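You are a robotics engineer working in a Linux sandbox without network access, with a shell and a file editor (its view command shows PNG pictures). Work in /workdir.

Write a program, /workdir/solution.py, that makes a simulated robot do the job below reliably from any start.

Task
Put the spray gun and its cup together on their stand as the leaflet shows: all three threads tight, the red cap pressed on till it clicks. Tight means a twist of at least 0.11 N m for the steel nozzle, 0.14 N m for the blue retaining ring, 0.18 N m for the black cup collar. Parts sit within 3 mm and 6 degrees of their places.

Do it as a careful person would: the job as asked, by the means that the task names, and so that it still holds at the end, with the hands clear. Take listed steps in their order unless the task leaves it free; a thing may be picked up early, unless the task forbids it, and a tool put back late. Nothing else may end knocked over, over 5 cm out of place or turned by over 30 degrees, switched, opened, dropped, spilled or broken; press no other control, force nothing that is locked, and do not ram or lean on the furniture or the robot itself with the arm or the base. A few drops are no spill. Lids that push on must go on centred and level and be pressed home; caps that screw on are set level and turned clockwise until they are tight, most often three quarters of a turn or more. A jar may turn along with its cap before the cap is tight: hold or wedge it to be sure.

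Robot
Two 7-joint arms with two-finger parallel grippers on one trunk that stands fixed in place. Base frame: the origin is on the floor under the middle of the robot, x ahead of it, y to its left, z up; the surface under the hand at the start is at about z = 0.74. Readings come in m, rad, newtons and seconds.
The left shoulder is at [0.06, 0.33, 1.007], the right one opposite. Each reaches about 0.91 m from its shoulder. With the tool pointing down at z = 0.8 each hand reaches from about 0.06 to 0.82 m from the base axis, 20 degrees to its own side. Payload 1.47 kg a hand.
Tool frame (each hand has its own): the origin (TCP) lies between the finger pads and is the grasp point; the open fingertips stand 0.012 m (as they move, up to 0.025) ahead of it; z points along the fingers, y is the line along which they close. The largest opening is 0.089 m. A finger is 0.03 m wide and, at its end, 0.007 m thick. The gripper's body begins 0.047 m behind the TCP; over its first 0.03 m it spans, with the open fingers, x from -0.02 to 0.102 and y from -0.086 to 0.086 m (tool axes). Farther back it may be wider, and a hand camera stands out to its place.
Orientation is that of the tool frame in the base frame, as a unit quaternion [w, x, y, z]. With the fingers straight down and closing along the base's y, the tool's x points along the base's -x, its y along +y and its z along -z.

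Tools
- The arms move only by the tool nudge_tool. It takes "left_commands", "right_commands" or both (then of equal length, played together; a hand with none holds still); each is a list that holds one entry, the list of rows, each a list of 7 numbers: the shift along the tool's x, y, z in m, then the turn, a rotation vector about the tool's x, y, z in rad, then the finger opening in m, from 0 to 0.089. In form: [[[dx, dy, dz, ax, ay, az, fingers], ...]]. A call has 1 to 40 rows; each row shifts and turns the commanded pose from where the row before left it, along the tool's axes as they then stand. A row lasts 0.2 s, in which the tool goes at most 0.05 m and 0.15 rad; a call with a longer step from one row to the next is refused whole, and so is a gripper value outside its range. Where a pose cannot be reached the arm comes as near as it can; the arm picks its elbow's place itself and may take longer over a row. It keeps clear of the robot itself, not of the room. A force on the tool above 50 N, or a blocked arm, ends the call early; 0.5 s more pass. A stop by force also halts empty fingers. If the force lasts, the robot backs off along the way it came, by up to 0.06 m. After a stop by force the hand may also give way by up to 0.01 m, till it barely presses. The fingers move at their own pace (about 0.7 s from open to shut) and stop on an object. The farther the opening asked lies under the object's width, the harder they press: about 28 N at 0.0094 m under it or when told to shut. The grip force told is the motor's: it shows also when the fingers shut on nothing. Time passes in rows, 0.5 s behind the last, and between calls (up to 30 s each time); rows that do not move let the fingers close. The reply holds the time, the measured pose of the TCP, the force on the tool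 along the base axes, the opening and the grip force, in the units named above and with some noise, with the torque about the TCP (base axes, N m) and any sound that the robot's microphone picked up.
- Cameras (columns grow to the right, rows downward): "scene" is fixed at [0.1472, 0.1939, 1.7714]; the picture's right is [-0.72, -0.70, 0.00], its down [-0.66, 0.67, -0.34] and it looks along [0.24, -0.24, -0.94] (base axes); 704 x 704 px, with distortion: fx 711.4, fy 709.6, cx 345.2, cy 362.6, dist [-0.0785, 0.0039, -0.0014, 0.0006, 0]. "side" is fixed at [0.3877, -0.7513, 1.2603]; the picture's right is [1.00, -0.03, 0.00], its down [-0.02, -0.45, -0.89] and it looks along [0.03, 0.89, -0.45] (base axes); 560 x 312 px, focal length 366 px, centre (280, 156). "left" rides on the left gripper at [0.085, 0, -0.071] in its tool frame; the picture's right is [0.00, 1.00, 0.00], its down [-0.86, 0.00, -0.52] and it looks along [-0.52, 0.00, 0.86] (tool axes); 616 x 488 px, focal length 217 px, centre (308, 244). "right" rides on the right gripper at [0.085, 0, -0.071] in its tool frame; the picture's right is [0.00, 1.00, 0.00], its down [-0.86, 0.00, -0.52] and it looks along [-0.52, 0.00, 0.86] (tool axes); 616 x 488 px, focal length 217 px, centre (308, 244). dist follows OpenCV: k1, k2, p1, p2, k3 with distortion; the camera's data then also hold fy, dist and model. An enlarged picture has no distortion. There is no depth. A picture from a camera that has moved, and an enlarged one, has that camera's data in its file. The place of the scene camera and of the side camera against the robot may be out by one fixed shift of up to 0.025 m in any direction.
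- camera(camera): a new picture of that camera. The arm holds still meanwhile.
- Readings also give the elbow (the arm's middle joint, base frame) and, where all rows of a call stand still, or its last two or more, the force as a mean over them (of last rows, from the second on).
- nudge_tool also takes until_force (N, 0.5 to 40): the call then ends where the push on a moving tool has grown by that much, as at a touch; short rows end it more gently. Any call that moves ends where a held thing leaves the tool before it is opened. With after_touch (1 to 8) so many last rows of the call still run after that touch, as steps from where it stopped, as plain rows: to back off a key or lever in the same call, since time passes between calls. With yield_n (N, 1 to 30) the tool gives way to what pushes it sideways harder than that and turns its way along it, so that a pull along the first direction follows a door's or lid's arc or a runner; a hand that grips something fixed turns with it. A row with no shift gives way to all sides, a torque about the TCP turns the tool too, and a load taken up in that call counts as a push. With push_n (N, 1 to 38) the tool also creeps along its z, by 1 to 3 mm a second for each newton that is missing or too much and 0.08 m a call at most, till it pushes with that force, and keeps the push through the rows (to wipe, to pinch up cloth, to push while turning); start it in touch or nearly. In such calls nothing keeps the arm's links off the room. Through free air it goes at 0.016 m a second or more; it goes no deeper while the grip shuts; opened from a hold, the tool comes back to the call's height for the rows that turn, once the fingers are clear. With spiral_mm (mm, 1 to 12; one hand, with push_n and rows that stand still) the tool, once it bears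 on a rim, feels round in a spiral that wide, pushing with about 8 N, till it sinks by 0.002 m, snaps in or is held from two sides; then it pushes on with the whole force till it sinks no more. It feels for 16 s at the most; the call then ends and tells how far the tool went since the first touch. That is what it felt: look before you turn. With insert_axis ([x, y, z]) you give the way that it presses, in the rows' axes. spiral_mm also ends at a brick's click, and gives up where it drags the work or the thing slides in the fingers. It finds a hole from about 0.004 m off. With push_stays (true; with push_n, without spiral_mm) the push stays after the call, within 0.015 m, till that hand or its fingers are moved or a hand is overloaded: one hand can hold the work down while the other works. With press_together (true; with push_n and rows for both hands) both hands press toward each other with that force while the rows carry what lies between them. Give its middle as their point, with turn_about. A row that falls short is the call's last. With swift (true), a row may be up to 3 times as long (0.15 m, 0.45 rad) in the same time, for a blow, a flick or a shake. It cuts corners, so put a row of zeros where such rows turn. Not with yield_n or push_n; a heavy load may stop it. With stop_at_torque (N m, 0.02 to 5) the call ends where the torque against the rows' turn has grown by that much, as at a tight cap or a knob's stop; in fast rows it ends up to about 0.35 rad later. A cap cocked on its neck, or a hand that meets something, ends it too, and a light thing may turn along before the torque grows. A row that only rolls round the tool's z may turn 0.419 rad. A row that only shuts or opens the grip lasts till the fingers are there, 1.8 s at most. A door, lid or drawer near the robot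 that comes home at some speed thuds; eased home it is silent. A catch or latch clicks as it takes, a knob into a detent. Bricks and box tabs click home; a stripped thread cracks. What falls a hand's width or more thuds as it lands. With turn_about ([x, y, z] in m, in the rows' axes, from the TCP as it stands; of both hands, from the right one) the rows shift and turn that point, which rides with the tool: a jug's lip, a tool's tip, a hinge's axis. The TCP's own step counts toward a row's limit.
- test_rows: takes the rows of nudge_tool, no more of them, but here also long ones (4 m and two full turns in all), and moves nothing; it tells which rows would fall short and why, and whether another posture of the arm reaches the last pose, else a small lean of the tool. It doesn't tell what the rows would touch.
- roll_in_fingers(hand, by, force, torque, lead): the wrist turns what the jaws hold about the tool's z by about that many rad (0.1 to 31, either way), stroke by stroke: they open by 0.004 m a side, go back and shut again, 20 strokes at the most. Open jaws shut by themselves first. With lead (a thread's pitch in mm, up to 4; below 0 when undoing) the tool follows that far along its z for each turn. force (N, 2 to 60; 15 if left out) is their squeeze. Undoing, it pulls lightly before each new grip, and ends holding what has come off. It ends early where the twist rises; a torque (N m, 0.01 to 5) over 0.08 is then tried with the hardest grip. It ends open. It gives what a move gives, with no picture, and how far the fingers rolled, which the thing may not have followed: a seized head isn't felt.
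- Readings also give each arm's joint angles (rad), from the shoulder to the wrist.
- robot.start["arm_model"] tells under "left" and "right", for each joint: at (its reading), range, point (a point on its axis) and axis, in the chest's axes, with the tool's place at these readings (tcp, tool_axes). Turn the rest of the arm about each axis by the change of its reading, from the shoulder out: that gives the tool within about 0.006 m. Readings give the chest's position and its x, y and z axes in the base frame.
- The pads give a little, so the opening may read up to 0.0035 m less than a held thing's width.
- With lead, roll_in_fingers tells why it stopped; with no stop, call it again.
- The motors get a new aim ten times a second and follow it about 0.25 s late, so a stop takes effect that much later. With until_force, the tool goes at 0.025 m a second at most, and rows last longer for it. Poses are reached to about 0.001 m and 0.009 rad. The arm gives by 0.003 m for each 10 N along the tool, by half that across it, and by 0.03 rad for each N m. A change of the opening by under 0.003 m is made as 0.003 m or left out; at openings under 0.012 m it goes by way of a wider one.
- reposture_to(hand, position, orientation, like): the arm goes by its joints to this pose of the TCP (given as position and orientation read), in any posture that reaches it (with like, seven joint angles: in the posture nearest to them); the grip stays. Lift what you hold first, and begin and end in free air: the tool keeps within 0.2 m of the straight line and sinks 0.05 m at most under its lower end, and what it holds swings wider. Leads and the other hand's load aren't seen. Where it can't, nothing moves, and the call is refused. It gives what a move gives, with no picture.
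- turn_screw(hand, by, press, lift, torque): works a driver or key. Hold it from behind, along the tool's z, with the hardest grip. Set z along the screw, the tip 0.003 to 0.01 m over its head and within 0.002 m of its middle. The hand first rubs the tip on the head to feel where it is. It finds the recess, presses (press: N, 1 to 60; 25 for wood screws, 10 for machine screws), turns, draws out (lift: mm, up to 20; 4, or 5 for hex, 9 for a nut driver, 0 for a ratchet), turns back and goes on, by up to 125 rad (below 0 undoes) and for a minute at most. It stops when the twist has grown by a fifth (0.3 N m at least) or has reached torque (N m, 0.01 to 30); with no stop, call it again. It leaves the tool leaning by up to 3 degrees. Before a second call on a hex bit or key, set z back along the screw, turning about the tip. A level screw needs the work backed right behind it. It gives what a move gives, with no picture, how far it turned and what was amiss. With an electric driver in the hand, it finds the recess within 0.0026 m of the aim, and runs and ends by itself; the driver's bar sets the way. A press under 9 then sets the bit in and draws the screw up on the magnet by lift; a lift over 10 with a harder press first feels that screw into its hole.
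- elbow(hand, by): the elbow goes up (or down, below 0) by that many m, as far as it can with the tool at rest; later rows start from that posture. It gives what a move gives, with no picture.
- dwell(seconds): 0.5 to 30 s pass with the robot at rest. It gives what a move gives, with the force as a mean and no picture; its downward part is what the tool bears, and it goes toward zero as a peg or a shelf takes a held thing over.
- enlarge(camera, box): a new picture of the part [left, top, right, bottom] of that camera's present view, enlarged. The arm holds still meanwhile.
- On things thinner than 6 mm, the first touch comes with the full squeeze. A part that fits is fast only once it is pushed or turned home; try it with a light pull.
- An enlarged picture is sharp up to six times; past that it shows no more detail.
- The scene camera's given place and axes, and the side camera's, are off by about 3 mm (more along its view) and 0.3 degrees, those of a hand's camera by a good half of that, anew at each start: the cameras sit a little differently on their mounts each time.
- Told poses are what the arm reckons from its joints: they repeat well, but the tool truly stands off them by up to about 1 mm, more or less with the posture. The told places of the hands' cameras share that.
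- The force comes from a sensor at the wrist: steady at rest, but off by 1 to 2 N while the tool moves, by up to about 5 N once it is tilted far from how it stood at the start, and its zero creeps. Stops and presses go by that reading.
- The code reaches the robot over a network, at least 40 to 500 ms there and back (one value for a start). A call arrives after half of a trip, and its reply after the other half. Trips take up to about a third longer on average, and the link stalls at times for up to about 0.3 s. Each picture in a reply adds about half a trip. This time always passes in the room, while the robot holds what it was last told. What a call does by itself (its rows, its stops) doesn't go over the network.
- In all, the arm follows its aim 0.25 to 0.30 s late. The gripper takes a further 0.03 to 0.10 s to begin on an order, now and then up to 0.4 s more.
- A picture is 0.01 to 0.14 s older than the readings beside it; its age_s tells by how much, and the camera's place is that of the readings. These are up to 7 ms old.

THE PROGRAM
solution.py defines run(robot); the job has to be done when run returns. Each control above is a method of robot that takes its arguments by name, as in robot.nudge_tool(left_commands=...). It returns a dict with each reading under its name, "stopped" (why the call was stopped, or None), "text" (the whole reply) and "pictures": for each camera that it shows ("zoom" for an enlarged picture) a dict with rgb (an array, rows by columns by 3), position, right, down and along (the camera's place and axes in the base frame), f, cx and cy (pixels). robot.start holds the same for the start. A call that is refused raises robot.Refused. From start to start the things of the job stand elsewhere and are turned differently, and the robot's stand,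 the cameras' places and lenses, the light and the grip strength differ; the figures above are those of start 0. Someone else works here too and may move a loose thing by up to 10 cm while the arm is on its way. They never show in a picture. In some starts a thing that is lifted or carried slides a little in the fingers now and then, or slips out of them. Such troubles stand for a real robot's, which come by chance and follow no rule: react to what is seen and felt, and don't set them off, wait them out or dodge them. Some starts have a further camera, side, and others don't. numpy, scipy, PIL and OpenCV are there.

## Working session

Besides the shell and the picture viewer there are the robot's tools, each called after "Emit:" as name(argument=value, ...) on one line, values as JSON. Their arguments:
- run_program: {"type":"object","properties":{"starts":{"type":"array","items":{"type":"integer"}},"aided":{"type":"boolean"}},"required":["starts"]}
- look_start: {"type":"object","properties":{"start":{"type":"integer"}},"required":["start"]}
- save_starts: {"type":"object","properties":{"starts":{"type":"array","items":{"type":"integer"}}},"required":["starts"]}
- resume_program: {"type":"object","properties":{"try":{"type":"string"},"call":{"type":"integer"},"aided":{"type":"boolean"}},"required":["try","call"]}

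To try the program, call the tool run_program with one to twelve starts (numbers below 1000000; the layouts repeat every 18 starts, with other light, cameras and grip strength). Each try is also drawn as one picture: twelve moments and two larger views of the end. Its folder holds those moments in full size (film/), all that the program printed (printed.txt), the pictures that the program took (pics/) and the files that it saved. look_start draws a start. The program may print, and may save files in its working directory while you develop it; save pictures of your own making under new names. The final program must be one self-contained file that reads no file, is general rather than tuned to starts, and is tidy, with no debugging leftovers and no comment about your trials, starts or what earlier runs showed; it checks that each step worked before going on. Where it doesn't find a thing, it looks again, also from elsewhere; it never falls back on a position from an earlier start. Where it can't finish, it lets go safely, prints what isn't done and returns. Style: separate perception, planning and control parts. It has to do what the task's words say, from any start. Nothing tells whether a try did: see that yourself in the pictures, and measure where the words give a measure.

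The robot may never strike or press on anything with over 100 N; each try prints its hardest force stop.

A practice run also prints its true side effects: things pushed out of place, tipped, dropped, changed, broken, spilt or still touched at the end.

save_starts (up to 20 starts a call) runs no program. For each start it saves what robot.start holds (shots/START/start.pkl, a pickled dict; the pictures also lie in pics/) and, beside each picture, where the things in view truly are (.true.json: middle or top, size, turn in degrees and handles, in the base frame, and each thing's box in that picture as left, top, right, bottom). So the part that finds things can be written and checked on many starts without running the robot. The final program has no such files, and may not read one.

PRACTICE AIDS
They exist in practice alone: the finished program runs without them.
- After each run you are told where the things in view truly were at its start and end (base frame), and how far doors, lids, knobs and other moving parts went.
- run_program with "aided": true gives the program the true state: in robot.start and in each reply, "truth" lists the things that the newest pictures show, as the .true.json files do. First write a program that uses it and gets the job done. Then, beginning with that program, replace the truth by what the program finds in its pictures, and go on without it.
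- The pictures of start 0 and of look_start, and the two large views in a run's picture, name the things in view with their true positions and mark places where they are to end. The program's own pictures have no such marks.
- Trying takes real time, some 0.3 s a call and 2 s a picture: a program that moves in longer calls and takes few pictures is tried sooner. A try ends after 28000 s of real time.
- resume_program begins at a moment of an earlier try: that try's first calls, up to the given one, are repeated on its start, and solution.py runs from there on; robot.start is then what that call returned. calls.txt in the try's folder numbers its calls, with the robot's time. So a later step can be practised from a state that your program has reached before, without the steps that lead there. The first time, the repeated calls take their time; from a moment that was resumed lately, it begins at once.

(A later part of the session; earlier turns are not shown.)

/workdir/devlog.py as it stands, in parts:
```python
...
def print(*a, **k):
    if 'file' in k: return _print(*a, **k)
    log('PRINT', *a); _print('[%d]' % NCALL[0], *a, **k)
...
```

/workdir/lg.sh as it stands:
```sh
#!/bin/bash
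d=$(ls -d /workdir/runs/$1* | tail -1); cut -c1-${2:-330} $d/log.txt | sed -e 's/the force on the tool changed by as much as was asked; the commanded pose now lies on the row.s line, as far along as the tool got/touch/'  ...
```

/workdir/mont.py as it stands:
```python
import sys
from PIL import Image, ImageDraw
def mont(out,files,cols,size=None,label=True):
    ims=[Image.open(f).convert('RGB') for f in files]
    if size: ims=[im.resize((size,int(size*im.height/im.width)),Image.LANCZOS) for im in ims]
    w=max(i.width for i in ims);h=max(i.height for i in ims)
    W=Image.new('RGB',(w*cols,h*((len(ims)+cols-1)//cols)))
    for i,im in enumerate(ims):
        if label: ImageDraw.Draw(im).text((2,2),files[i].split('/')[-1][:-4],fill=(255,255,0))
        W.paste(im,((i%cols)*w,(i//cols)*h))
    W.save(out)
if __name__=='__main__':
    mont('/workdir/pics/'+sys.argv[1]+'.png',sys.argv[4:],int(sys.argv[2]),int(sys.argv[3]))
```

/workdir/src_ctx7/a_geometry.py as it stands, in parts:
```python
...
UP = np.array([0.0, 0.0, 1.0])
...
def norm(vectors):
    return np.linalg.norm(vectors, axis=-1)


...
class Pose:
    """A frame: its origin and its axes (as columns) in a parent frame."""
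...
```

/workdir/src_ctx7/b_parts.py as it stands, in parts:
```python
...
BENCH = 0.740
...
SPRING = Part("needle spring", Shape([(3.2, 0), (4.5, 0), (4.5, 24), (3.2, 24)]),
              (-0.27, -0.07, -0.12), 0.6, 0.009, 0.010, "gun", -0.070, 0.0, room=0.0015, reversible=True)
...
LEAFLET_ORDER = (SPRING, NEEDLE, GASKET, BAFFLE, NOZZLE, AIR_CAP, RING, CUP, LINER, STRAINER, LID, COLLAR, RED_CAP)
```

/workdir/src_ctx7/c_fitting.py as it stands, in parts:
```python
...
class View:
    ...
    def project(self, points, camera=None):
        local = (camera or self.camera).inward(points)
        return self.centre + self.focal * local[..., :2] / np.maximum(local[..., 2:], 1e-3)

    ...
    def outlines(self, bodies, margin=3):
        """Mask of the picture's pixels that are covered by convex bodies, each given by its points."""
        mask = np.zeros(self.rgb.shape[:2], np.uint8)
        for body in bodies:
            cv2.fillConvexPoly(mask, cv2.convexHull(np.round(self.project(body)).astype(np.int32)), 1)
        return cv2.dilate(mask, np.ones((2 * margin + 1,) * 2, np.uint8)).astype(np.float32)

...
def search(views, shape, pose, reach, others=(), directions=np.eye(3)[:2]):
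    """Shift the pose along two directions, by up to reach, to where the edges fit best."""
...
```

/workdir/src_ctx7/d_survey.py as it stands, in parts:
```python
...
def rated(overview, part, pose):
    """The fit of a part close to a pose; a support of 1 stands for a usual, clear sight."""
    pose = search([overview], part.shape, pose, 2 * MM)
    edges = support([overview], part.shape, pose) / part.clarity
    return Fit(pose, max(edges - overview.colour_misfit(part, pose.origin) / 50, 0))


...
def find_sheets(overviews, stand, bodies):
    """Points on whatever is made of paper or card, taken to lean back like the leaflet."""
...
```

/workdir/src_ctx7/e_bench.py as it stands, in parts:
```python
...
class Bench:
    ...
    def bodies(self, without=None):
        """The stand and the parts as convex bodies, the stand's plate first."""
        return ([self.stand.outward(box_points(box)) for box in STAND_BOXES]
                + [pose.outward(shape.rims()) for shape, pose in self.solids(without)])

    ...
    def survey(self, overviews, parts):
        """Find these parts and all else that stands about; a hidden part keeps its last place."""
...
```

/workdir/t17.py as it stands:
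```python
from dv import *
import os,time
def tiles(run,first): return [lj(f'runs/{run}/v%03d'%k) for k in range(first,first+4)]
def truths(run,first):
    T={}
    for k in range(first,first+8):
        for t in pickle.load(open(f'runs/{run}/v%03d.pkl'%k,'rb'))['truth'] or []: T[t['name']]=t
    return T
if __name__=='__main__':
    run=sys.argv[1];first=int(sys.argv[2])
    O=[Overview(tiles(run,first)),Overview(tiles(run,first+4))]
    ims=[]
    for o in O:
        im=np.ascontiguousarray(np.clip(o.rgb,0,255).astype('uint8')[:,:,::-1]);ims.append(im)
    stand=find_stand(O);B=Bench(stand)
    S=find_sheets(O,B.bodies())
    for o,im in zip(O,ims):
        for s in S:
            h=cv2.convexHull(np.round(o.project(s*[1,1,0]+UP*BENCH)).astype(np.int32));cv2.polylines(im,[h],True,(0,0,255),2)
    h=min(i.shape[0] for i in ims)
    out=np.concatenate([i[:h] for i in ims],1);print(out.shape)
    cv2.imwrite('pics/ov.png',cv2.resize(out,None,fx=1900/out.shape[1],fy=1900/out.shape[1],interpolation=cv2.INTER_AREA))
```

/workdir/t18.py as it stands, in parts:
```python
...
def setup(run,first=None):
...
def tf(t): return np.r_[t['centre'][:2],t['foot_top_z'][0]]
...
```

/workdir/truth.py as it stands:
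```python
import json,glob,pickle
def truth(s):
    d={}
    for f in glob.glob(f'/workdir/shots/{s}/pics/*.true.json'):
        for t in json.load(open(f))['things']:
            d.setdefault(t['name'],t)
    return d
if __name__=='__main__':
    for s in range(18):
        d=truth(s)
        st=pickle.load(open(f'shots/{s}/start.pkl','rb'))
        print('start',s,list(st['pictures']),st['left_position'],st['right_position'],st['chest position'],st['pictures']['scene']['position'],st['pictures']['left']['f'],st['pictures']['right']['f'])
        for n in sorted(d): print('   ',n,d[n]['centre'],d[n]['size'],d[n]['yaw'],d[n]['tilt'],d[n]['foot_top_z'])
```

```bash
cd /workdir && ./lg.sh 033_start146 330 | sed -n '/state cup_collar/,$p' | head -60; cat t18.py; cat dv.py
```

```text
[295] state cup_collar
[295] plan black cup collar [644.6, 154.6, 740.0] left roll 5.2 lean 0 aside 0 room 14 t 697.2
[301]   measure black cup collar v301 ([644.5, 153.8, 740.0], 'shift', [-0.1, -0.8, 0.0], 0.78) true ([0.5, 0.2, 0.0], 0)
[303]   measure black cup collar v303 ([644.7, 154.0, 740.0], 'shift', [0.2, 0.2, 0.0], 0.5) true ([0.3, -0.0, 0.0], 0)
[313]   in hand black cup collar v313 w 0.0592 slide 0.2 match 0.88 true ([-0.0, -0.1, -0.3], 0)
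[317]   in hand black cup collar v317 w 0.0592 slide 0.0 match 0.46 true ([-0.4, 0.3, -0.0], 0)
[317]   lowered [0.0, -0.4, 62.0] F [ 0.  -0.1  0.1]
[332]   fitted black cup collar v332 rise 0.5 support 0.54 true ([0.5, -1.6, 0.3], 0, 96.0)
[332] state tighten
[349]   stroke [(0.02, 0.04), (0.02, 0.05), (-0.04, 0.1), (0.19, -0.15), (0.25, -0.23), (0.32, -0.24), (0.35, -0.29)] F [ 0.5 -1.5 -0.1] [3.3 0.9 2.2] [ 1.66  0.89 -0.73  1.9  -1.54  0.59  2.67]
[359] state spout_cap
[359] plan red spout cap [572.1, -205.6, 740.0] right roll 4.1 lean 0 aside 0 room 36 t 858.8
[362]   measure red spout cap v362 ([570.8, -205.9, 740.0], 'shift', [-1.3, -0.3, 0.0], 0.92) true ([1.2, -1.1, 0.0], 0)
[364]   measure red spout cap v364 ([571.1, -206.0, 740.0], 'shift', [0.3, -0.1, 0.0], 0.89) true ([0.9, -1.0, 0.0], 0)
[372]   in hand red spout cap v372 w 0.0216 slide 7.5 match 0.64 true ([0.9, -0.0, 12.0], 16)
[375]   in hand red spout cap v375 w 0.0216 slide 7.5 match 0.63 true ([1.1, 0.3, 11.6], 16)
[376]     right | the right tool went since the first touch: [-0.0001, 0.0004, -0.0065] stopped in row 3 (right hand): it sank and bears again, or is held from two sides; the commanded pose is now the measured one | F [-0.2, -0.5, 2.5]
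[378]   in hand red spout cap v378 w 0.0216 slide 7.5 match 0.65 true ([1.0, -0.1, 11.0], 15)
[379]     right | the right tool went since the first touch: [0.0017, 0.0006, -0.001] | F [-0.8, -0.9, 7.0]
[381]   in hand red spout cap v381 w 0.0216 slide 7.8 match 0.72 true ([1.2, 0.6, 11.4], 14)
[382]     right | the right tool went since the first touch: [0.0016, 0.001, -0.0007] | F [-0.9, -1.6, 6.2]
[382]   lowered [6.4, 4.6, 98.9] F [-0.9 -1.6  6.2]
[382] PRINT Trying again: the red spout cap does not go on.
[383]   held v383 w 0.0216 true ([1.7, 0.8, -0.9], 14)
[383] plan red spout cap [412.6, 172.4, 740.0] left roll 2.5 lean 0 aside 0 room 35 t 924.9
[390]   set aside v390 [412.9, 172.4, 780.1] [ 0.78  0.66  0.23  1.57 -0.18  0.93  1.02] true ([410.0, 173.0, 748.0], 0)
[403] survey: missing [] sheets 1 clutter 7567 block True
[412]   anyhow red spout cap v408 v410 v412 at [409.2, 173.2, 748.0] score 0.00 sup 0.90 tilt 1 mid [409.7, 173.2, 748.4] true ([0.3, -0.2, -0.4], 0)
[412] plan red spout cap [409.7, 173.2, 740.0] left roll 1.3 lean 0 aside 0 room 33 t 975.5
[414]   measure red spout cap v414 ([409.9, 173.3, 740.0], 'shift', [0.2, 0.1, 0.0], 0.92) true ([0.1, -0.3, 0.0], 0)
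[416]   measure red spout cap v416 ([410.3, 172.9, 740.0], 'shift', [0.3, -0.3, 0.0], 0.9) true ([-0.3, 0.1, 0.0], 0)
[423]   in hand red spout cap v423 w 0.0216 slide 0.2 match 0.88 true ([0.2, -0.1, 0.2], 0)
[425]   lowered [0.6, -0.3, 94.0] F [ 0.   0.4 -0.7]
[427]     left |  | F [0.2, 0.3, -0.3]
[428]     left |  | F [0.4, 0.3, -0.4]
[434]     left |  | F [0.2, 0.5, -0.2]
[435]     left |  | F [-3.1, 1.8, 9.3]
[436]     left |  | F [-10.8, 5.8, 31.5]
[439] PRINT Trying again: the red cap did not click.
[452] survey: missing [] sheets 1 clutter 8330 block True
[452] plan red spout cap [520.1, 110.3, 842.0] left roll 3.1 lean 0 aside 0 room 3 t 1067.0
[457]   measure red spout cap v457 None true ([-0.1, -0.3, -94.0], 0)
[457] PRINT Trying again: the red spout cap is not where it was.
[470] survey: missing [] sheets 1 clutter 8280 block True
[475]   fitted red spout cap v475 rise -1.5 support 0.15 true ([0.5, -0.6, -96.8], 0, -61.0)
[477]   fitted red spout cap v477 rise 3.5 support 0.14 true ([0.5, -0.6, -96.8], 0, -61.0)
[479]   fitted red spout cap v479 rise 11.5 support 0.10 true ([0.5, -0.6, -96.8], 0, -61.0)
[481]   fitted red spout cap v481 rise 13.0 support 0.12 true ([0.5, -0.6, -96.8], 0, -61.0)
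[489]   anyhow none red spout cap v485 v487 v489 at [579.5, 61.7, 748.0] true ([520.0, 110.0, 756.0], 0)
[499]   anyhow red spout cap v495 v497 v499 at [403.8, -26.8, 748.0] score 0.00 sup 0.30 tilt 101 mid [395.5, -25.5, 752.0] true ([124.5, 135.5, 4.0], 0)
[499]   pinch None None cpu 38
[499] PRINT Trying again: there is no room for the fingers at the red spout cap.
[512] survey: missing [] sheets 1 clutter 8380 block True
[521]   anyhow red spout cap v517 v519 v521 at [399.8, -28.9, 748.0] score 0.00 sup 0.46 tilt 84 mid [395.7, -29.5, 751.7] true ([124.3, 139.5, 4.3], 0)
[521]   pinch right roll 5.3 lean 30 slope -29 w 21.8 bite 2.6 cost 5.5 release 65 stands True [383.2, -28.3, 773.0] cpu 34
[530] PRINT Trying again: the fingers did not close on the fallen red spout cap.
[543] survey: missing [] sheets 1 clutter 8847 block True
[552]   anyhow red spout cap v548 v550 v552 at [399.8, -28.9, 748.0] score 0.00 sup 0.38 tilt 102 mid [401.7, -24.0, 752.0] true ([118.3, 134.0, 4.0], 0)
[552]   pinch None None cpu 43
[552] PRINT Trying again: there is no room for the fingers at the red spout cap.
# offline survey + plan test on logged runs: t18.py RUN...
from dv import *
from t17 import tiles,truths
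from truth import truth
import time,re,ast,os
def setup(run,first=None):
    log=open(f'runs/{run}/log.txt').read()
    cal=[ast.literal_eval(m) for m in re.findall(r'calibrate (\(.*\))',log)][:2]
    ks=sorted(int(os.path.basename(f)[1:-4]) for f in glob.glob(f'runs/{run}/v*.jpg'))
    firsts=[k for k in ks if all(k+i in ks for i in range(8)) and k-1 not in ks]
    first=firsts[0] if first is None else firsts[first]
    O=[Overview(tiles(run,first)),Overview(tiles(run,first+4))]
    if first==firsts[0]:
        for o,c in zip(O,cal): o.camera=o.corrected(np.array(c[0])/1000)
    gun,seat=np.mean([c[1] for c in cal],0)/1000
    B=Bench(Pose(gun*[1,1,0],turn(UP*np.arctan2(*(seat-gun)[1::-1]))))
    return O,B,truths(run,first),firsts
def tf(t): return np.r_[t['centre'][:2],t['foot_top_z'][0]]
if __name__=='__main__':
  for run in sys.argv[1:]:
    O,B,T,_=setup(run);s=int(run.split('start')[1])%18
    T={**truth(s),**T}
    st=pickle.load(open(f'shots/{s}/start.pkl','rb'))
    R=[Reach(h,st['arm_model'][h],st['chest position']) for h in('left','right')]
    t=time.time();B.survey(O,LEAFLET_ORDER)
    print(run,'L',s,'survey',round(time.time()-t),[(p.name,np.round(1000*(B.loose[p].origin-tf(T[p.name]))) if p in B.loose else None) for p in LEAFLET_ORDER if p not in B.loose or norm(B.loose[p].origin-tf(T[p.name]))>0.005],len(B.sheets),B.block is not None)
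    out=[];t=time.time()
    for p in LEAFLET_ORDER: B.loose[p]=Pose(tf(T[p.name]))
    for p in LEAFLET_ORDER:
        f=B.loose[p].origin;ob=B.obstacles(p);g=plan_grasp(p,f,B.home(p.home),ob,R,[3.1,3.1])
        out.append(p.name.split()[-1][:4]+(' NONE' if g is None else ' %s l%d a%d c%d'%(g.reach.side[0],np.degrees(g.lean)+.5,g.aside*1000,min(99,1000*g.room(f,nearby(ob,f,f[2] + (g.tips - .002 if g.tips < 0 else .002)))))))
        del B.loose[p];B.fitted.append(p)
    print('  ',' | '.join(out),round(time.time()-t),flush=True)
import glob,pickle,sys
exec(''.join(open(f).read() for f in sorted(glob.glob('/workdir/src/[a-y]_*.py'))))
from rect import grid
CAM_IN_TOOL=Pose([0.085,0,-0.071],np.array([[0,1,0],[-0.8566,0,-0.516],[-0.516,0,0.8566]]).T)
def loadview(f,opening=0.0887,err=np.zeros(6)):
    p=pickle.load(open(f,'rb'))
    if isinstance(p,dict):
        cam=Pose(p['position'],np.stack([p['right'],p['down'],p['along']],1))
        return View(p,cam*CAM_IN_TOOL.inverse(),opening,err)
    return p
def overlay(view,shape,pose,others=(),size=450,text='',pad=1.35,gamma=0.75):
    pts,n,found,tr=snap(view,shape,pose,0.4*MM,others)
    allp=view.project(pose.outward(shape.edges(pose.inward(view.camera.origin))[0]))
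    c=(allp.min(0)+allp.max(0))/2;h=(allp.max(0)-allp.min(0)).max()/2*pad;k=size/2/h
    M=np.array([[k,0,size/2-k*(c[0]-.5)-.5],[0,k,size/2-k*(c[1]-.5)-.5]])
    im=cv2.warpAffine(np.ascontiguousarray(view.rgb[:,:,::-1]),M,(size,size),flags=cv2.INTER_CUBIC)
    im=(255*(im/255.)**gamma).astype('uint8')
    for p,t in zip(view.project(pose.outward(pts)),tr):
        q=(p-c)*k+size/2-.5
        cv2.circle(im,(int(q[0]*16),int(q[1]*16)),12,(0,255,0) if t>0.5 else (255,0,255),-1,cv2.LINE_AA,4)
    cv2.putText(im,text,(2,12),0,0.45,(0,0,0),3);cv2.putText(im,text,(2,12),0,0.45,(0,255,255))
    return im
def lv(f,err=None):
    d=pickle.load(open(f,'rb'));v=View(d['pic'],Pose(*d['tool']),d['opening'],np.zeros(6) if err is None else err)
    if err is None: v.camera=Pose(*d['camera'])
    return v
def lj(f):
    d=pickle.load(open(f+'.pkl','rb'));v=View({**d['pic'],'rgb':cv2.imread(f+'.jpg')[:,:,::-1].copy()},Pose(*d['tool']),d['opening'],np.zeros(6));v.camera=Pose(*d['camera']);return v
np.set_printoptions(precision=2,suppress=True,linewidth=200)
```

```bash
cd /workdir && d=runs/033_start146; python3 mont.py g 4 400 $d/v364.jpg $d/v372.jpg $d/v375.jpg $d/v378.jpg $d/v381.jpg $d/v383.jpg $d/v423.jpg $d/v475.jpg; sed -n '366,392p' $d/trace.txt | cut -c1-150; ls $d/film
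```

```text
366 870.9 nudge_tool right [570.5, -205.2, 768.8] w 0.032 0.0 F [-0.1, -0.6, 0.6] T [0.1, -0.01, 0.01] J [0.244, 0.48, -0.005, 2.018, 0.003, 0.644, 0.
367 872.1 nudge_tool right [571.2, -206.4, 767.8] w 0.032 0.0 F [-0.1, -0.7, 0.3] T [0.11, -0.01, 0.01] J [0.243, 0.482, -0.005, 2.018, 0.003, 0.642, 
368 873.7 nudge_tool right [571.1, -206.3, 767.8] w 0.022 27.2 F [-0.2, -0.6, 0.3] T [0.11, -0.03, 0.02] J [0.243, 0.482, -0.005, 2.018, 0.003, 0.642,
369 873.7 enlarge right [571.1, -206.3, 767.8] w 0.022 27.2 F [-0.2, -0.6, 0.3] T [0.11, -0.03, 0.02] J [0.243, 0.482, -0.005, 2.018, 0.003, 0.642, 0.
370 876.6 nudge_tool right [571.4, -207.0, 960.1] w 0.022 27.2 F [-0.1, -0.4, 0.2] T [0.07, -0.01, 0.01] J [0.244, 0.192, -0.009, 1.826, 0.002, 1.124,
371 880.0 nudge_tool right [518.2, 110.7, 891.8] w 0.0216 26.2 F [-0.2, -0.7, 0.4] T [0.1, -0.02, 0.01] J [0.609, 0.641, 0.216, 1.377, -0.138, 1.133, 
372 880.0 enlarge right [518.2, 110.7, 891.8] w 0.0216 26.2 F [-0.2, -0.7, 0.4] T [0.1, -0.02, 0.01] J [0.609, 0.641, 0.216, 1.377, -0.138, 1.133, 0.9
373 881.6 nudge_tool right [519.5, 110.4, 890.8] w 0.0216 26.3 F [-0.1, -0.6, 0.7] T [0.09, -0.02, 0.01] J [0.613, 0.654, 0.213, 1.354, -0.141, 1.154,
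374 883.3 nudge_tool right [520.0, 110.4, 889.4] w 0.0216 25.9 F [0.1, -0.5, 1.1] T [0.08, -0.04, 0.01] J [0.614, 0.651, 0.211, 1.363, -0.143, 1.141, 
375 883.3 enlarge right [520.0, 110.4, 889.4] w 0.0216 25.9 F [0.1, -0.5, 1.1] T [0.08, -0.04, 0.01] J [0.614, 0.651, 0.211, 1.363, -0.143, 1.141, 0.9
376 886.6 nudge_tool right [519.9, 111.0, 882.7] w 0.0216 26.1 F [-0.2, -0.5, 2.5] T [0.06, -0.07, 0.0] J [0.616, 0.651, 0.209, 1.386, -0.147, 1.11, 0
377 888.2 nudge_tool right [520.6, 111.8, 882.8] w 0.0216 25.9 F [-0.2, -0.8, 2.8] T [0.09, -0.06, 0.01] J [0.616, 0.651, 0.209, 1.386, -0.148, 1.105,
378 888.2 enlarge right [520.6, 111.8, 882.8] w 0.0216 25.9 F [-0.2, -0.8, 2.8] T [0.09, -0.06, 0.01] J [0.616, 0.651, 0.209, 1.386, -0.148, 1.105, 0.
379 905.9 nudge_tool right [522.6, 112.7, 881.8] w 0.0216 26.2 F [-0.8, -0.9, 7.0] T [0.02, -0.04, 0.02] J [0.621, 0.661, 0.204, 1.372, -0.147, 1.112,
380 907.5 nudge_tool right [523.2, 113.4, 883.2] w 0.0216 26.3 F [-0.7, -0.9, 3.6] T [0.03, -0.07, 0.01] J [0.625, 0.654, 0.199, 1.379, -0.148, 1.101,
381 907.5 enlarge right [523.2, 113.4, 883.2] w 0.0216 26.3 F [-0.7, -0.9, 3.6] T [0.03, -0.07, 0.01] J [0.625, 0.654, 0.199, 1.379, -0.148, 1.101, 0.
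382 924.9 nudge_tool right [524.9, 114.6, 882.4] w 0.0216 25.9 F [-0.9, -1.6, 6.2] T [0.08, -0.03, 0.01] J [0.627, 0.661, 0.195, 1.37, -0.145, 1.1, 0.
383 924.9 enlarge right [524.9, 114.6, 882.4] w 0.0216 25.9 F [-0.9, -1.6, 6.2] T [0.08, -0.03, 0.01] J [0.627, 0.661, 0.195, 1.37, -0.145, 1.1, 0.913
384 927.2 nudge_tool right [525.0, 113.9, 964.1] w 0.0216 26.2 F [0.0, -0.2, 0.4] T [0.03, 0.01, 0.01] J [0.635, 0.616, 0.199, 1.208, -0.129, 1.307, 0
385 928.6 nudge_tool right [524.6, 115.3, 967.2] w 0.0216 26.2 F [-0.2, -0.3, 0.4] T [0.05, -0.03, 0.0] J [0.637, 0.618, 0.201, 1.194, -0.129, 1.319, 
386 931.6 nudge_tool right [413.4, 171.7, 800.9] w 0.0216 25.6 F [0.0, -0.3, 0.2] T [0.04, 0.01, 0.01] J [0.773, 0.684, 0.229, 1.581, -0.183, 0.897, 1
387 935.1 nudge_tool right [413.2, 172.4, 779.1] w 0.0216 26.7 F [-0.1, -0.2, 0.6] T [0.08, -0.04, 0.02] J [0.78, 0.721, 0.22, 1.588, -0.192, 0.853, 1
388 936.6 nudge_tool right [413.2, 172.4, 779.1] w 0.0316 0.0 F [-0.3, -0.3, 0.3] T [0.04, -0.04, 0.01] J [0.78, 0.721, 0.22, 1.587, -0.192, 0.855, 1.
389 938.0 nudge_tool right [413.1, 172.3, 815.6] w 0.0316 0.0 F [0.2, -0.2, 0.1] T [0.04, 0.03, 0.01] J [0.775, 0.661, 0.23, 1.574, -0.176, 0.927, 1.0
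390 938.0 enlarge right [413.1, 172.3, 815.6] w 0.0316 0.0 F [0.2, -0.2, 0.1] T [0.04, 0.03, 0.01] J [0.775, 0.661, 0.23, 1.574, -0.176, 0.927, 1.021]
391 940.5 nudge_tool right [413.1, 173.1, 1007.5] w 0.0316 0.2 F [0.0, -0.5, 0.0] T [0.08, 0.0, 0.0] J [0.782, 0.517, 0.257, 1.241, -0.127, 1.4, 0.984
392 945.6 reposture_to right [490.4, -140.5, 1150.6] w 0.0316 0.1 F [0.1, -0.2, 0.0] T [0.03, 0.02, 0.0] J [0.19, 0.014, 0.227, 1.497, -0.002, 1.628, 
00_0s.png
01_42s.png
02_90s.png
03_119s.png
04_173s.png
05_240s.png
06_401s.png
07_634s.png
08_877s.png
09_1027s.png
10_1222s.png
11_1444s.png
```

View /workdir/pics/g.png

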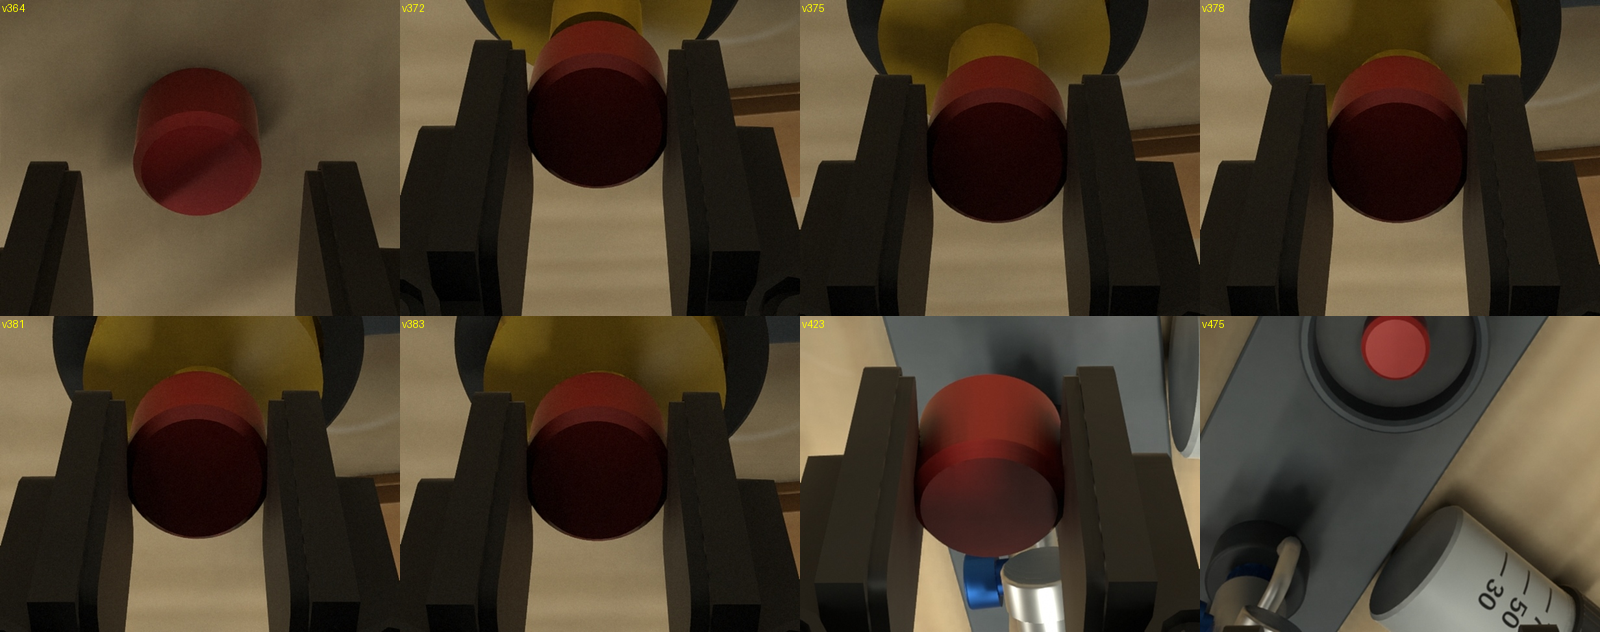

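```bash
cd /workdir && grep -h "in hand" runs/02[5-9]*/log.txt runs/03*/log.txt | python3 -c "
import sys,re
n=0
for l in sys.stdin:
    m=re.search(r'slide (\S+) match (\S+) true \(\[(\S+), (\S+), (\S+)\], (\d+)\)',l)
    if not m: continue
    n+=1
    s,ma,x,y,z,t=map(float,m.groups())
    if abs(s)>1 or abs(z)>1.5 or t>1 or abs(x)>1.6 or ma<0.4: print(l.strip()[:140])
print(n)
"; grep -c "left the tool" runs/02[7-9]*/printed.txt runs/033*/printed.txt | tr '\n' ' '; grep -h -B3 "left the tool" runs/027*/log.txt runs/033*/log.txt | grep -v PRINT | cut -c1-150 | grep -v "^--" | head -60
```

```text
[248]   in hand green strainer v248 w 0.012 slide 0.2 match 0.90 true ([-1.8, 0.2, 0.5], 0)
[86]   in hand paint needle v086 w 0.0092 slide 1.0 match 0.37 true ([-0.4, -0.5, 1.0], 0)
[288]   in hand black cup collar v288 w 0.0592 slide -0.2 match 0.76 true ([1.7, 0.2, 0.3], 1)
[270]   in hand black cup collar v270 w 0.0595 slide -1.5 match 0.62 true ([2.2, -1.0, -2.1], 0)
[272]   in hand black cup collar v272 w 0.0593 slide -1.5 match 0.63 true ([2.4, -0.2, -1.7], 0)
[130]   in hand steel nozzle v130 w 0.0207 slide 0.0 match 0.76 true ([1.9, -0.4, 0.5], 0)
[282]   in hand black cup collar v282 w 0.0595 slide 0.2 match 0.78 true ([2.6, 0.1, -0.3], 0)
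[284]   in hand black cup collar v284 w 0.0595 slide 0.2 match 0.82 true ([2.1, 0.2, 0.4], 0)
[271]   in hand grey outer cup v271 w 0.0509 slide 11.2 match 0.66 true ([0.6, 0.8, 12.8], 1)
[277]   in hand grey outer cup v277 w 0.0509 slide 11.2 match 0.63 true ([0.8, 0.6, 11.9], 1)
[145]   in hand steel nozzle v145 w 0.0212 slide 4.8 match 0.70 true ([-0.4, 0.2, 5.2], 1)
[151]   in hand steel nozzle v151 w 0.0184 slide 5.8 match 0.42 true ([-0.3, -0.1, 7.9], 0)
[53]   in hand needle spring v053 w 0.0094 slide 0.2 match 0.71 true ([-1.2, -0.4, 1.6], 0)
[193]   in hand blue retaining ring v193 w 0.0425 slide 0.5 match 0.37 true ([-0.1, -0.4, 1.2], 0)
[346]   in hand black cup collar v346 w 0.0601 slide 0.0 match 0.86 true ([2.2, 0.3, -0.1], 0)
[352]   in hand black cup collar v352 w 0.0601 slide -1.0 match 0.56 true ([1.3, 0.4, 2.2], 3)
[355]   in hand black cup collar v355 w 0.0601 slide -0.8 match 0.57 true ([1.7, -0.5, -0.7], 0)
[192]   in hand blue retaining ring v192 w 0.042 slide 4.0 match 0.78 true ([0.5, -0.1, 4.6], 0)
[198]   in hand blue retaining ring v198 w 0.042 slide 3.8 match 0.51 true ([0.0, 0.1, 4.4], 0)
[393]   in hand black cup collar v393 w 0.0597 slide 0.0 match 0.90 true ([-0.0, -0.1, 0.6], 180)
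[396]   in hand black cup collar v396 w 0.0597 slide -0.2 match 0.85 true ([0.4, 0.1, 0.7], 180)
[399]   in hand black cup collar v399 w 0.0597 slide -0.2 match 0.79 true ([0.1, 0.2, 0.3], 179)
[402]   in hand black cup collar v402 w 0.0597 slide -0.5 match 0.81 true ([0.6, -0.2, -0.1], 180)
[433]   in hand black cup collar v433 w 0.0588 slide 0.0 match 0.45 true ([1.8, -0.0, -3.0], 180)
[438]   in hand black cup collar v438 w 0.0588 slide -0.2 match 0.52 true ([1.7, 0.3, -2.9], 179)
[441]   in hand black cup collar v441 w 0.0588 slide -0.5 match 0.51 true ([1.1, 0.1, -3.5], 180)
[185]   in hand blue retaining ring v185 w 0.0429 slide 1.2 match 0.50 true ([-0.3, -0.1, 1.1], 0)
[314]   in hand black cup collar v314 w 0.0592 slide 0.2 match 0.85 true ([1.7, -0.6, -0.2], 0)
[320]   in hand black cup collar v320 w 0.0589 slide -0.2 match 0.37 true ([0.7, -0.3, -0.0], 0)
[118]   in hand needle spring v118 w 0.0092 slide 0.2 match 0.78 true ([-0.5, 0.5, -0.1], 180)
[112]   in hand paint needle v112 w 0.0092 slide 18.5 match 0.30 true ([-0.7, -0.2, 1.8], 0)
[118]   in hand paint needle v118 w 0.0092 slide 10.5 match 0.11 true ([-0.3, 0.4, 1.7], 0)
[284]   in hand white gasket v284 w 0.03 slide 0.2 match 0.49 true ([1.7, -0.6, 0.8], 2)
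[306]   in hand black baffle ring v306 w 0.0295 slide -0.2 match 0.88 true ([1.7, 0.1, -0.4], 0)
[312]   in hand black baffle ring v312 w 0.0295 slide 0.0 match 0.71 true ([2.1, -0.6, 0.5], 2)
[138]   in hand paint needle v138 w 0.0092 slide 8.0 match 0.51 true ([-0.1, -1.1, -0.1], 0)
[241]   in hand steel nozzle v241 w 0.0204 slide 1.2 match 0.79 true ([1.1, 1.1, 0.8], 0)
[261]   in hand brass air cap v261 w 0.0272 slide 0.0 match 0.87 true ([1.9, 0.3, -0.0], 0)
[266]   in hand brass air cap v266 w 0.0272 slide 0.2 match 0.91 true ([2.2, 0.1, -0.4], 0)
[527]   in hand black cup collar v527 w 0.0601 slide 0.2 match 0.87 true ([0.3, 0.0, 1.9], 0)
[533]   in hand black cup collar v533 w 0.0601 slide 0.2 match 0.29 true ([-0.3, -0.4, 1.5], 0)
[348]   in hand black cup collar v348 w 0.0591 slide -0.2 match 0.35 true ([-0.1, -0.2, -1.2], 0)
[343]   in hand black cup collar v343 w 0.0592 slide -1.5 match 0.34 true ([0.8, 0.9, 5.2], 7)
[346]   in hand black cup collar v346 w 0.0587 slide -1.0 match 0.29 true ([1.0, 0.3, -0.9], 0)
[144]   in hand steel nozzle v144 w 0.0204 slide 2.0 match 0.80 true ([-0.1, -1.1, 2.1], 1)
[148]   in hand steel nozzle v148 w 0.0204 slide 2.0 match 0.71 true ([0.2, -0.4, 2.4], 0)
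[372]   in hand red spout cap v372 w 0.0216 slide 7.5 match 0.64 true ([0.9, -0.0, 12.0], 16)
[375]   in hand red spout cap v375 w 0.0216 slide 7.5 match 0.63 true ([1.1, 0.3, 11.6], 16)
[378]   in hand red spout cap v378 w 0.0216 slide 7.5 match 0.65 true ([1.0, -0.1, 11.0], 15)
[381]   in hand red spout cap v381 w 0.0216 slide 7.8 match 0.72 true ([1.2, 0.6, 11.4], 14)
[78]   in hand paint needle v078 w 0.0092 slide 1.2 match 0.66 true ([0.5, 0.4, 1.3], 0)
[180]   in hand brass air cap v180 w 0.0267 slide 3.3 match 0.81 true ([0.4, 0.1, 3.5], 0)
[186]   in hand brass air cap v186 w 0.0267 slide 3.3 match 0.81 true ([-0.3, 0.1, 3.7], 0)
[104]   in hand white gasket v104 w 0.0287 slide -1.5 match 0.50 true ([-1.0, -0.5, 0.5], 4)
[326]   in hand blue retaining ring v326 w 0.0429 slide 1.2 match 0.40 true ([1.1, 0.7, 0.7], 0)
[241]   in hand grey outer cup v241 w 0.0513 slide 7.8 match 0.81 true ([-0.6, -0.0, 8.3], 0)
[246]   in hand grey outer cup v246 w 0.0513 slide 7.8 match 0.83 true ([0.2, 0.1, 8.2], 0)
[222]   in hand blue retaining ring v222 w 0.0424 slide 12.2 match 0.67 true ([-0.5, -0.1, 12.8], 1)
[228]   in hand blue retaining ring v228 w 0.0424 slide 12.2 match 0.40 true ([-0.5, 0.4, 13.4], 0)
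[274]   in hand white cup liner v274 w 0.0464 slide -3.5 match 0.65 true ([-0.9, 0.7, -2.5], 1)
585
runs/027_start109/printed.txt:2 runs/027_start112/printed.txt:1 runs/027_start113/printed.txt:1 runs/027_start115/printed.txt:1 runs/027_start117/printed.txt:0 runs/027_start118/printed.txt:0 runs/027_start120/printed.txt:1 runs/027_start121/printed.txt:1 runs/027_start122/printed.txt:0 runs/027_start123/printed.txt:0 runs/027_start124/printed.txt:2 runs/027_start125/printed.txt:0 runs/028_start130/printed.txt:0 runs/028_start131/printed.txt:0 runs/028_start132/printed.txt:0 runs/028_start133/printed.txt:0 runs/029_start130/printed.txt:0 runs/029_start131/printed.txt:0 runs/029_start132/printed.txt:0 runs/029_start133/printed.txt:2 runs/033_start144/printed.txt:0 runs/033_start145/printed.txt:0 runs/033_start146/printed.txt:0 runs/033_start147/printed.txt:1 runs/033_start148/printed.txt:0 runs/033_start149/printed.txt:0 runs/033_start150/printed.txt:2 runs/033_start151/printed.txt:0 runs/033_start152/printed.txt:1 runs/033_start153/printed.txt:0 runs/033_start154/printed.txt:0 runs/033_start155/printed.txt:0 [145] plan brass air cap [414.7, -86.6, 740.0] right roll 5.0 lean 0 aside 0 room 24 t 318.7
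[148]   measure brass air cap v148 ([413.9, -87.2, 740.0], 'shift', [-0.8, -0.7, 0.0], 0.84) true ([0.1, 0.2, 0.0], 0)
[150]   measure brass air cap v150 ([414.1, -87.2, 740.0], 'shift', [0.2, 0.0, 0.0], 0.78) true ([-0.1, 0.2, 0.0], 0)
[158]     nudge_tool right | stopped in row 5 (right hand): the held thing left the tool; the commanded pose is now the measured one | F [0.4, -0.5, -
[206] plan blue retaining ring [393.2, -100.6, 740.0] right roll 2.0 lean 0 aside 0 room 40 t 422.4
[209]   measure blue retaining ring v209 ([393.5, -100.1, 740.0], 'shift', [0.3, 0.5, 0.0], 0.6) true ([-0.5, 0.1, 0.0], 0)
[211]   measure blue retaining ring v211 ([393.3, -100.5, 740.0], 'shift', [-0.2, -0.4, 0.0], 0.66) true ([-0.3, 0.5, 0.0], 0)
[220]     nudge_tool right | heard: thud stopped in row 5 (right hand): the held thing left the tool; the commanded pose is now the measured one | F [
[259] plan green strainer [601.6, 83.7, 740.0] left roll 1.8 lean 0 aside 0 room 9 t 589.6
[263]   measure green strainer v263 ([601.8, 82.9, 740.0], 'shift', [0.2, -0.8, 0.0], 0.9) true ([1.2, 0.1, 0.0], 0)
[265]   measure green strainer v265 ([602.2, 83.1, 740.0], 'shift', [0.4, 0.2, 0.0], 0.84) true ([0.8, -0.1, 0.0], 0)
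[271]     nudge_tool left | stopped in row 5 (left hand): the held thing left the tool; the commanded pose is now the measured one | F [0.4, -0.1, -0.
[128] plan steel nozzle [540.5, -255.7, 740.0] right roll 1.1 lean 0 aside 0 room 25 t 199.9
[131]   measure steel nozzle v131 ([539.5, -256.0, 740.0], 'shift', [-1.0, -0.3, 0.0], 0.75) true ([0.5, -0.0, 0.0], 0)
[133]   measure steel nozzle v133 ([539.3, -255.7, 740.0], 'shift', [-0.2, 0.3, 0.0], 0.82) true ([0.7, -0.3, 0.0], 0)
[141]     nudge_tool right | stopped in row 6 (right hand): the held thing left the tool; the commanded pose is now the measured one | F [-0.5, 0.2, 0
[39] plan needle spring [376.2, -173.4, 740.0] right roll 5.7 lean 0 aside 0 room 51 t 69.3
[41]   measure needle spring v041 ([375.9, -172.5, 740.0], 'shift', [-0.3, 0.9, 0.0], 0.75) true ([0.1, 0.5, 0.0], 0)
[43]   measure needle spring v043 ([375.8, -172.5, 740.0], 'shift', [-0.1, 0.0, 0.0], 0.79) true ([0.2, 0.5, 0.0], 0)
[49]     nudge_tool right | heard: thud stopped in row 5 (right hand): the held thing left the tool; the commanded pose is now the measured one | F [0
[54] plan paint needle [403.8, 1.9, 746.0] left roll 0.6 lean 0 aside 0 room 4 t 99.1
[59]   measure paint needle v059 ([403.7, 0.6, 746.0], 'shift', [-0.1, -1.3, 0.0], 0.74) true ([-0.7, 0.4, 0.0], 0)
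[61]   measure paint needle v061 ([403.7, 1.4, 746.0], 'shift', [0.0, 0.8, 0.0], 0.8) true ([-0.7, -0.4, 0.0], 0)
[66]     nudge_tool left | heard: thud stopped in row 3 (left hand): the held thing left the tool; the commanded pose is now the measured one | F [-0.
[307] plan black cup collar [601.4, 317.8, 740.0] left roll 5.4 lean 0 aside 0 room 51 t 715.9
[310]   measure black cup collar v310 ([600.4, 318.0, 740.0], 'shift', [-1.0, 0.2, 0.0], 0.62) true ([0.6, 0.0, 0.0], 0)
[312]   measure black cup collar v312 ([602.1, 318.8, 740.0], 'shift', [1.8, 0.8, 0.0], 0.53) true ([-1.1, -0.8, 0.0], 0)
[322]     nudge_tool left | heard: thud stopped in row 7 (left hand): the held thing left the tool; the commanded pose is now the measured one | F [0.
[208] plan grey outer cup [638.3, 207.2, 740.0] left roll 5.7 lean 0 aside 0 room 44 t 505.3
[213]   measure grey outer cup v213 ([638.3, 207.2, 740.0], 'shift', [-0.0, 0.0, 0.0], 0.53) true ([-0.3, -0.2, 0.0], 0)
[215]   measure grey outer cup v215 ([638.3, 207.1, 740.0], 'shift', [0.0, -0.0, 0.0], 0.61) true ([-0.3, -0.1, 0.0], 0)
[220]     nudge_tool left | heard: thud stopped in row 4 (left hand): the held thing left the tool; the commanded pose is now the measured one | F [-0
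[327] plan black cup collar [424.6, 232.7, 740.0] left roll 5.2 lean 0 aside 0 room 41 t 691.9
[330]   measure black cup collar v330 ([423.4, 232.0, 740.0], 'shift', [-1.2, -0.6, 0.0], 0.71) true ([-0.4, -0.0, 0.0], 0)
[332]   measure black cup collar v332 ([423.4, 232.3, 740.0], 'shift', [0.0, 0.3, 0.0], 0.52) true ([-0.4, -0.3, 0.0], 0)
[338]     nudge_tool left | stopped in row 14 (left hand): the held thing left the tool; the commanded pose is now the measured one | F [-0.8, 0.4, 0.
[215] plan blue retaining ring [493.5, -180.9, 740.0] right roll 2.5 lean 0 aside 0 room 38 t 429.3
[218]   measure blue retaining ring v218 ([493.1, -180.8, 740.0], 'shift', [-0.4, 0.1, 0.0], 0.65) true ([-0.1, -0.2, 0.0], 0)
[220]   measure blue retaining ring v220 ([492.9, -181.0, 740.0], 'shift', [-0.2, -0.2, 0.0], 0.68) true ([0.1, 0.0, 0.0], 0)
[227]     nudge_tool right | heard: thud stopped in row 5 (right hand): the held thing left the tool; the commanded pose is now the measured one | F [
[209]   measure brass air cap v209 ([413.7, 75.0, 740.0], 'shift', [-1.1, -0.2, 0.0], 0.8) true ([0.3, -0.0, 0.0], 0)
[211]   measure brass air cap v211 ([413.9, 74.4, 740.0], 'shift', [0.2, -0.6, 0.0], 0.74) true ([0.1, 0.6, 0.0], 0)
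[211]   horns 50.5 true 51.0 stand 90.1
[215]     nudge_tool left | stopped in row 6 (left hand): the held thing left the tool; the commanded pose is now the measured one | F [0.2, 0.4, -0.8
[437] plan black cup collar [453.7, 213.3, 740.0] left roll 1.5 lean 0 aside 0 room 57 t 969.5
[443]   measure black cup collar v443 ([452.9, 213.8, 740.0], 'shift', [-0.8, 0.6, 0.0], 0.77) true ([0.1, 0.2, 0.0], 0)
[445]   measure black cup collar v445 ([453.0, 213.6, 740.0], 'shift', [0.1, -0.3, 0.0], 0.47) true ([0.0, 0.4, 0.0], 0)
[453]     nudge_tool left | stopped in row 5 (left hand): the held thing left the tool; the commanded pose is now the measured one | F [1.0, 0.7, 0.2]
[67] plan paint needle [406.2, 56.7, 746.0] left roll 0.9 lean 0 aside 0 room 4 t 114.7
[71]   measure paint needle v071 ([405.8, 56.3, 746.0], 'shift', [-0.4, -0.4, 0.0], 0.76) true ([1.2, -0.3, 0.0], 0)
[73]   measure paint needle v073 ([406.5, 56.0, 746.0], 'shift', [0.8, -0.2, 0.0], 0.82) true ([0.5, -0.0, 0.0], 0)
[80]     nudge_tool left | heard: thud stopped in row 5 (left hand): the held thing left the tool; the commanded pose is now the measured one | F [0.2
```

```bash
cd /workdir && cat t17.py | head -20; cat > t27.py <<'E'
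# draw the survey of a run: t27.py RUN [index]
from t18 import *
run=sys.argv[1];k=int(sys.argv[2]) if len(sys.argv)>2 else None
O,B,T,firsts=setup(run,k);print(firsts)
s=int(run.split('start')[1])%18;T={**truth(s),**T}
printed=[sheet*[1,1,0]+UP*BENCH for sheet in find_sheets(O,B.stand,B.bodies())]
B.survey(O,LEAFLET_ORDER)
print([(p.name,np.round(1000*(B.loose[p].origin-tf(T[p.name]))) if p in B.loose else None) for p in LEAFLET_ORDER if p not in B.loose or norm(B.loose[p].origin-tf(T[p.name]))>0.003])
for o in O:
    print('true spring rated',rated(o,SPRING,Pose(tf(T[SPRING.name]))).support,'found',SPRING in B.loose and rated(o,SPRING,B.loose[SPRING]).support)
ims=[]
for o in O:
    im=np.clip(o.rgb,0,255).astype('uint8')[:,:,::-1].copy()
    m=o.outlines(printed,0).astype('uint8');cv2.drawContours(im,cv2.findContours(m,0,1)[0],-1,(0,0,255),1)
    for q in o.project(B.clutter)[::3]: cv2.circle(im,tuple(q.astype(int)),0,(255,0,255),-1)
    for p,pose in B.loose.items():
        q=o.project(pose.origin);cv2.circle(im,tuple(q.astype(int)),3,(0,255,0),-1);cv2.putText(im,p.name.split()[-1],tuple(q.astype(int)+5),0,.5,(0,255,255))
    ims.append(im)
h=min(i.shape[0] for i in ims);w=min(i.shape[1] for i in ims)
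cv2.imwrite('pics/g.png',cv2.resize(np.vstack([i[:h,:w] for i in ims]),None,fx=.9,fy=.9,interpolation=cv2.INTER_AREA))
E
python3 t27.py 033_start153
```

```text
from dv import *
import os,time
def tiles(run,first): return [lj(f'runs/{run}/v%03d'%k) for k in range(first,first+4)]
def truths(run,first):
    T={}
    for k in range(first,first+8):
        for t in pickle.load(open(f'runs/{run}/v%03d.pkl'%k,'rb'))['truth'] or []: T[t['name']]=t
    return T
if __name__=='__main__':
    run=sys.argv[1];first=int(sys.argv[2])
    O=[Overview(tiles(run,first)),Overview(tiles(run,first+4))]
    ims=[]
    for o in O:
        im=np.ascontiguousarray(np.clip(o.rgb,0,255).astype('uint8')[:,:,::-1]);ims.append(im)
    stand=find_stand(O);B=Bench(stand)
    S=find_sheets(O,B.bodies())
    for o,im in zip(O,ims):
        for s in S:
            h=cv2.convexHull(np.round(o.project(s*[1,1,0]+UP*BENCH)).astype(np.int32));cv2.polylines(im,[h],True,(0,0,255),2)
    h=min(i.shape[0] for i in ims)
[5, 49, 61, 73, 85, 95, 107]
[('needle spring', array([346., 186.,   0.]))]
true spring rated 0 found 0.9400030105624175
true spring rated 0.6279995530962649 found 0.17996133242868295
```

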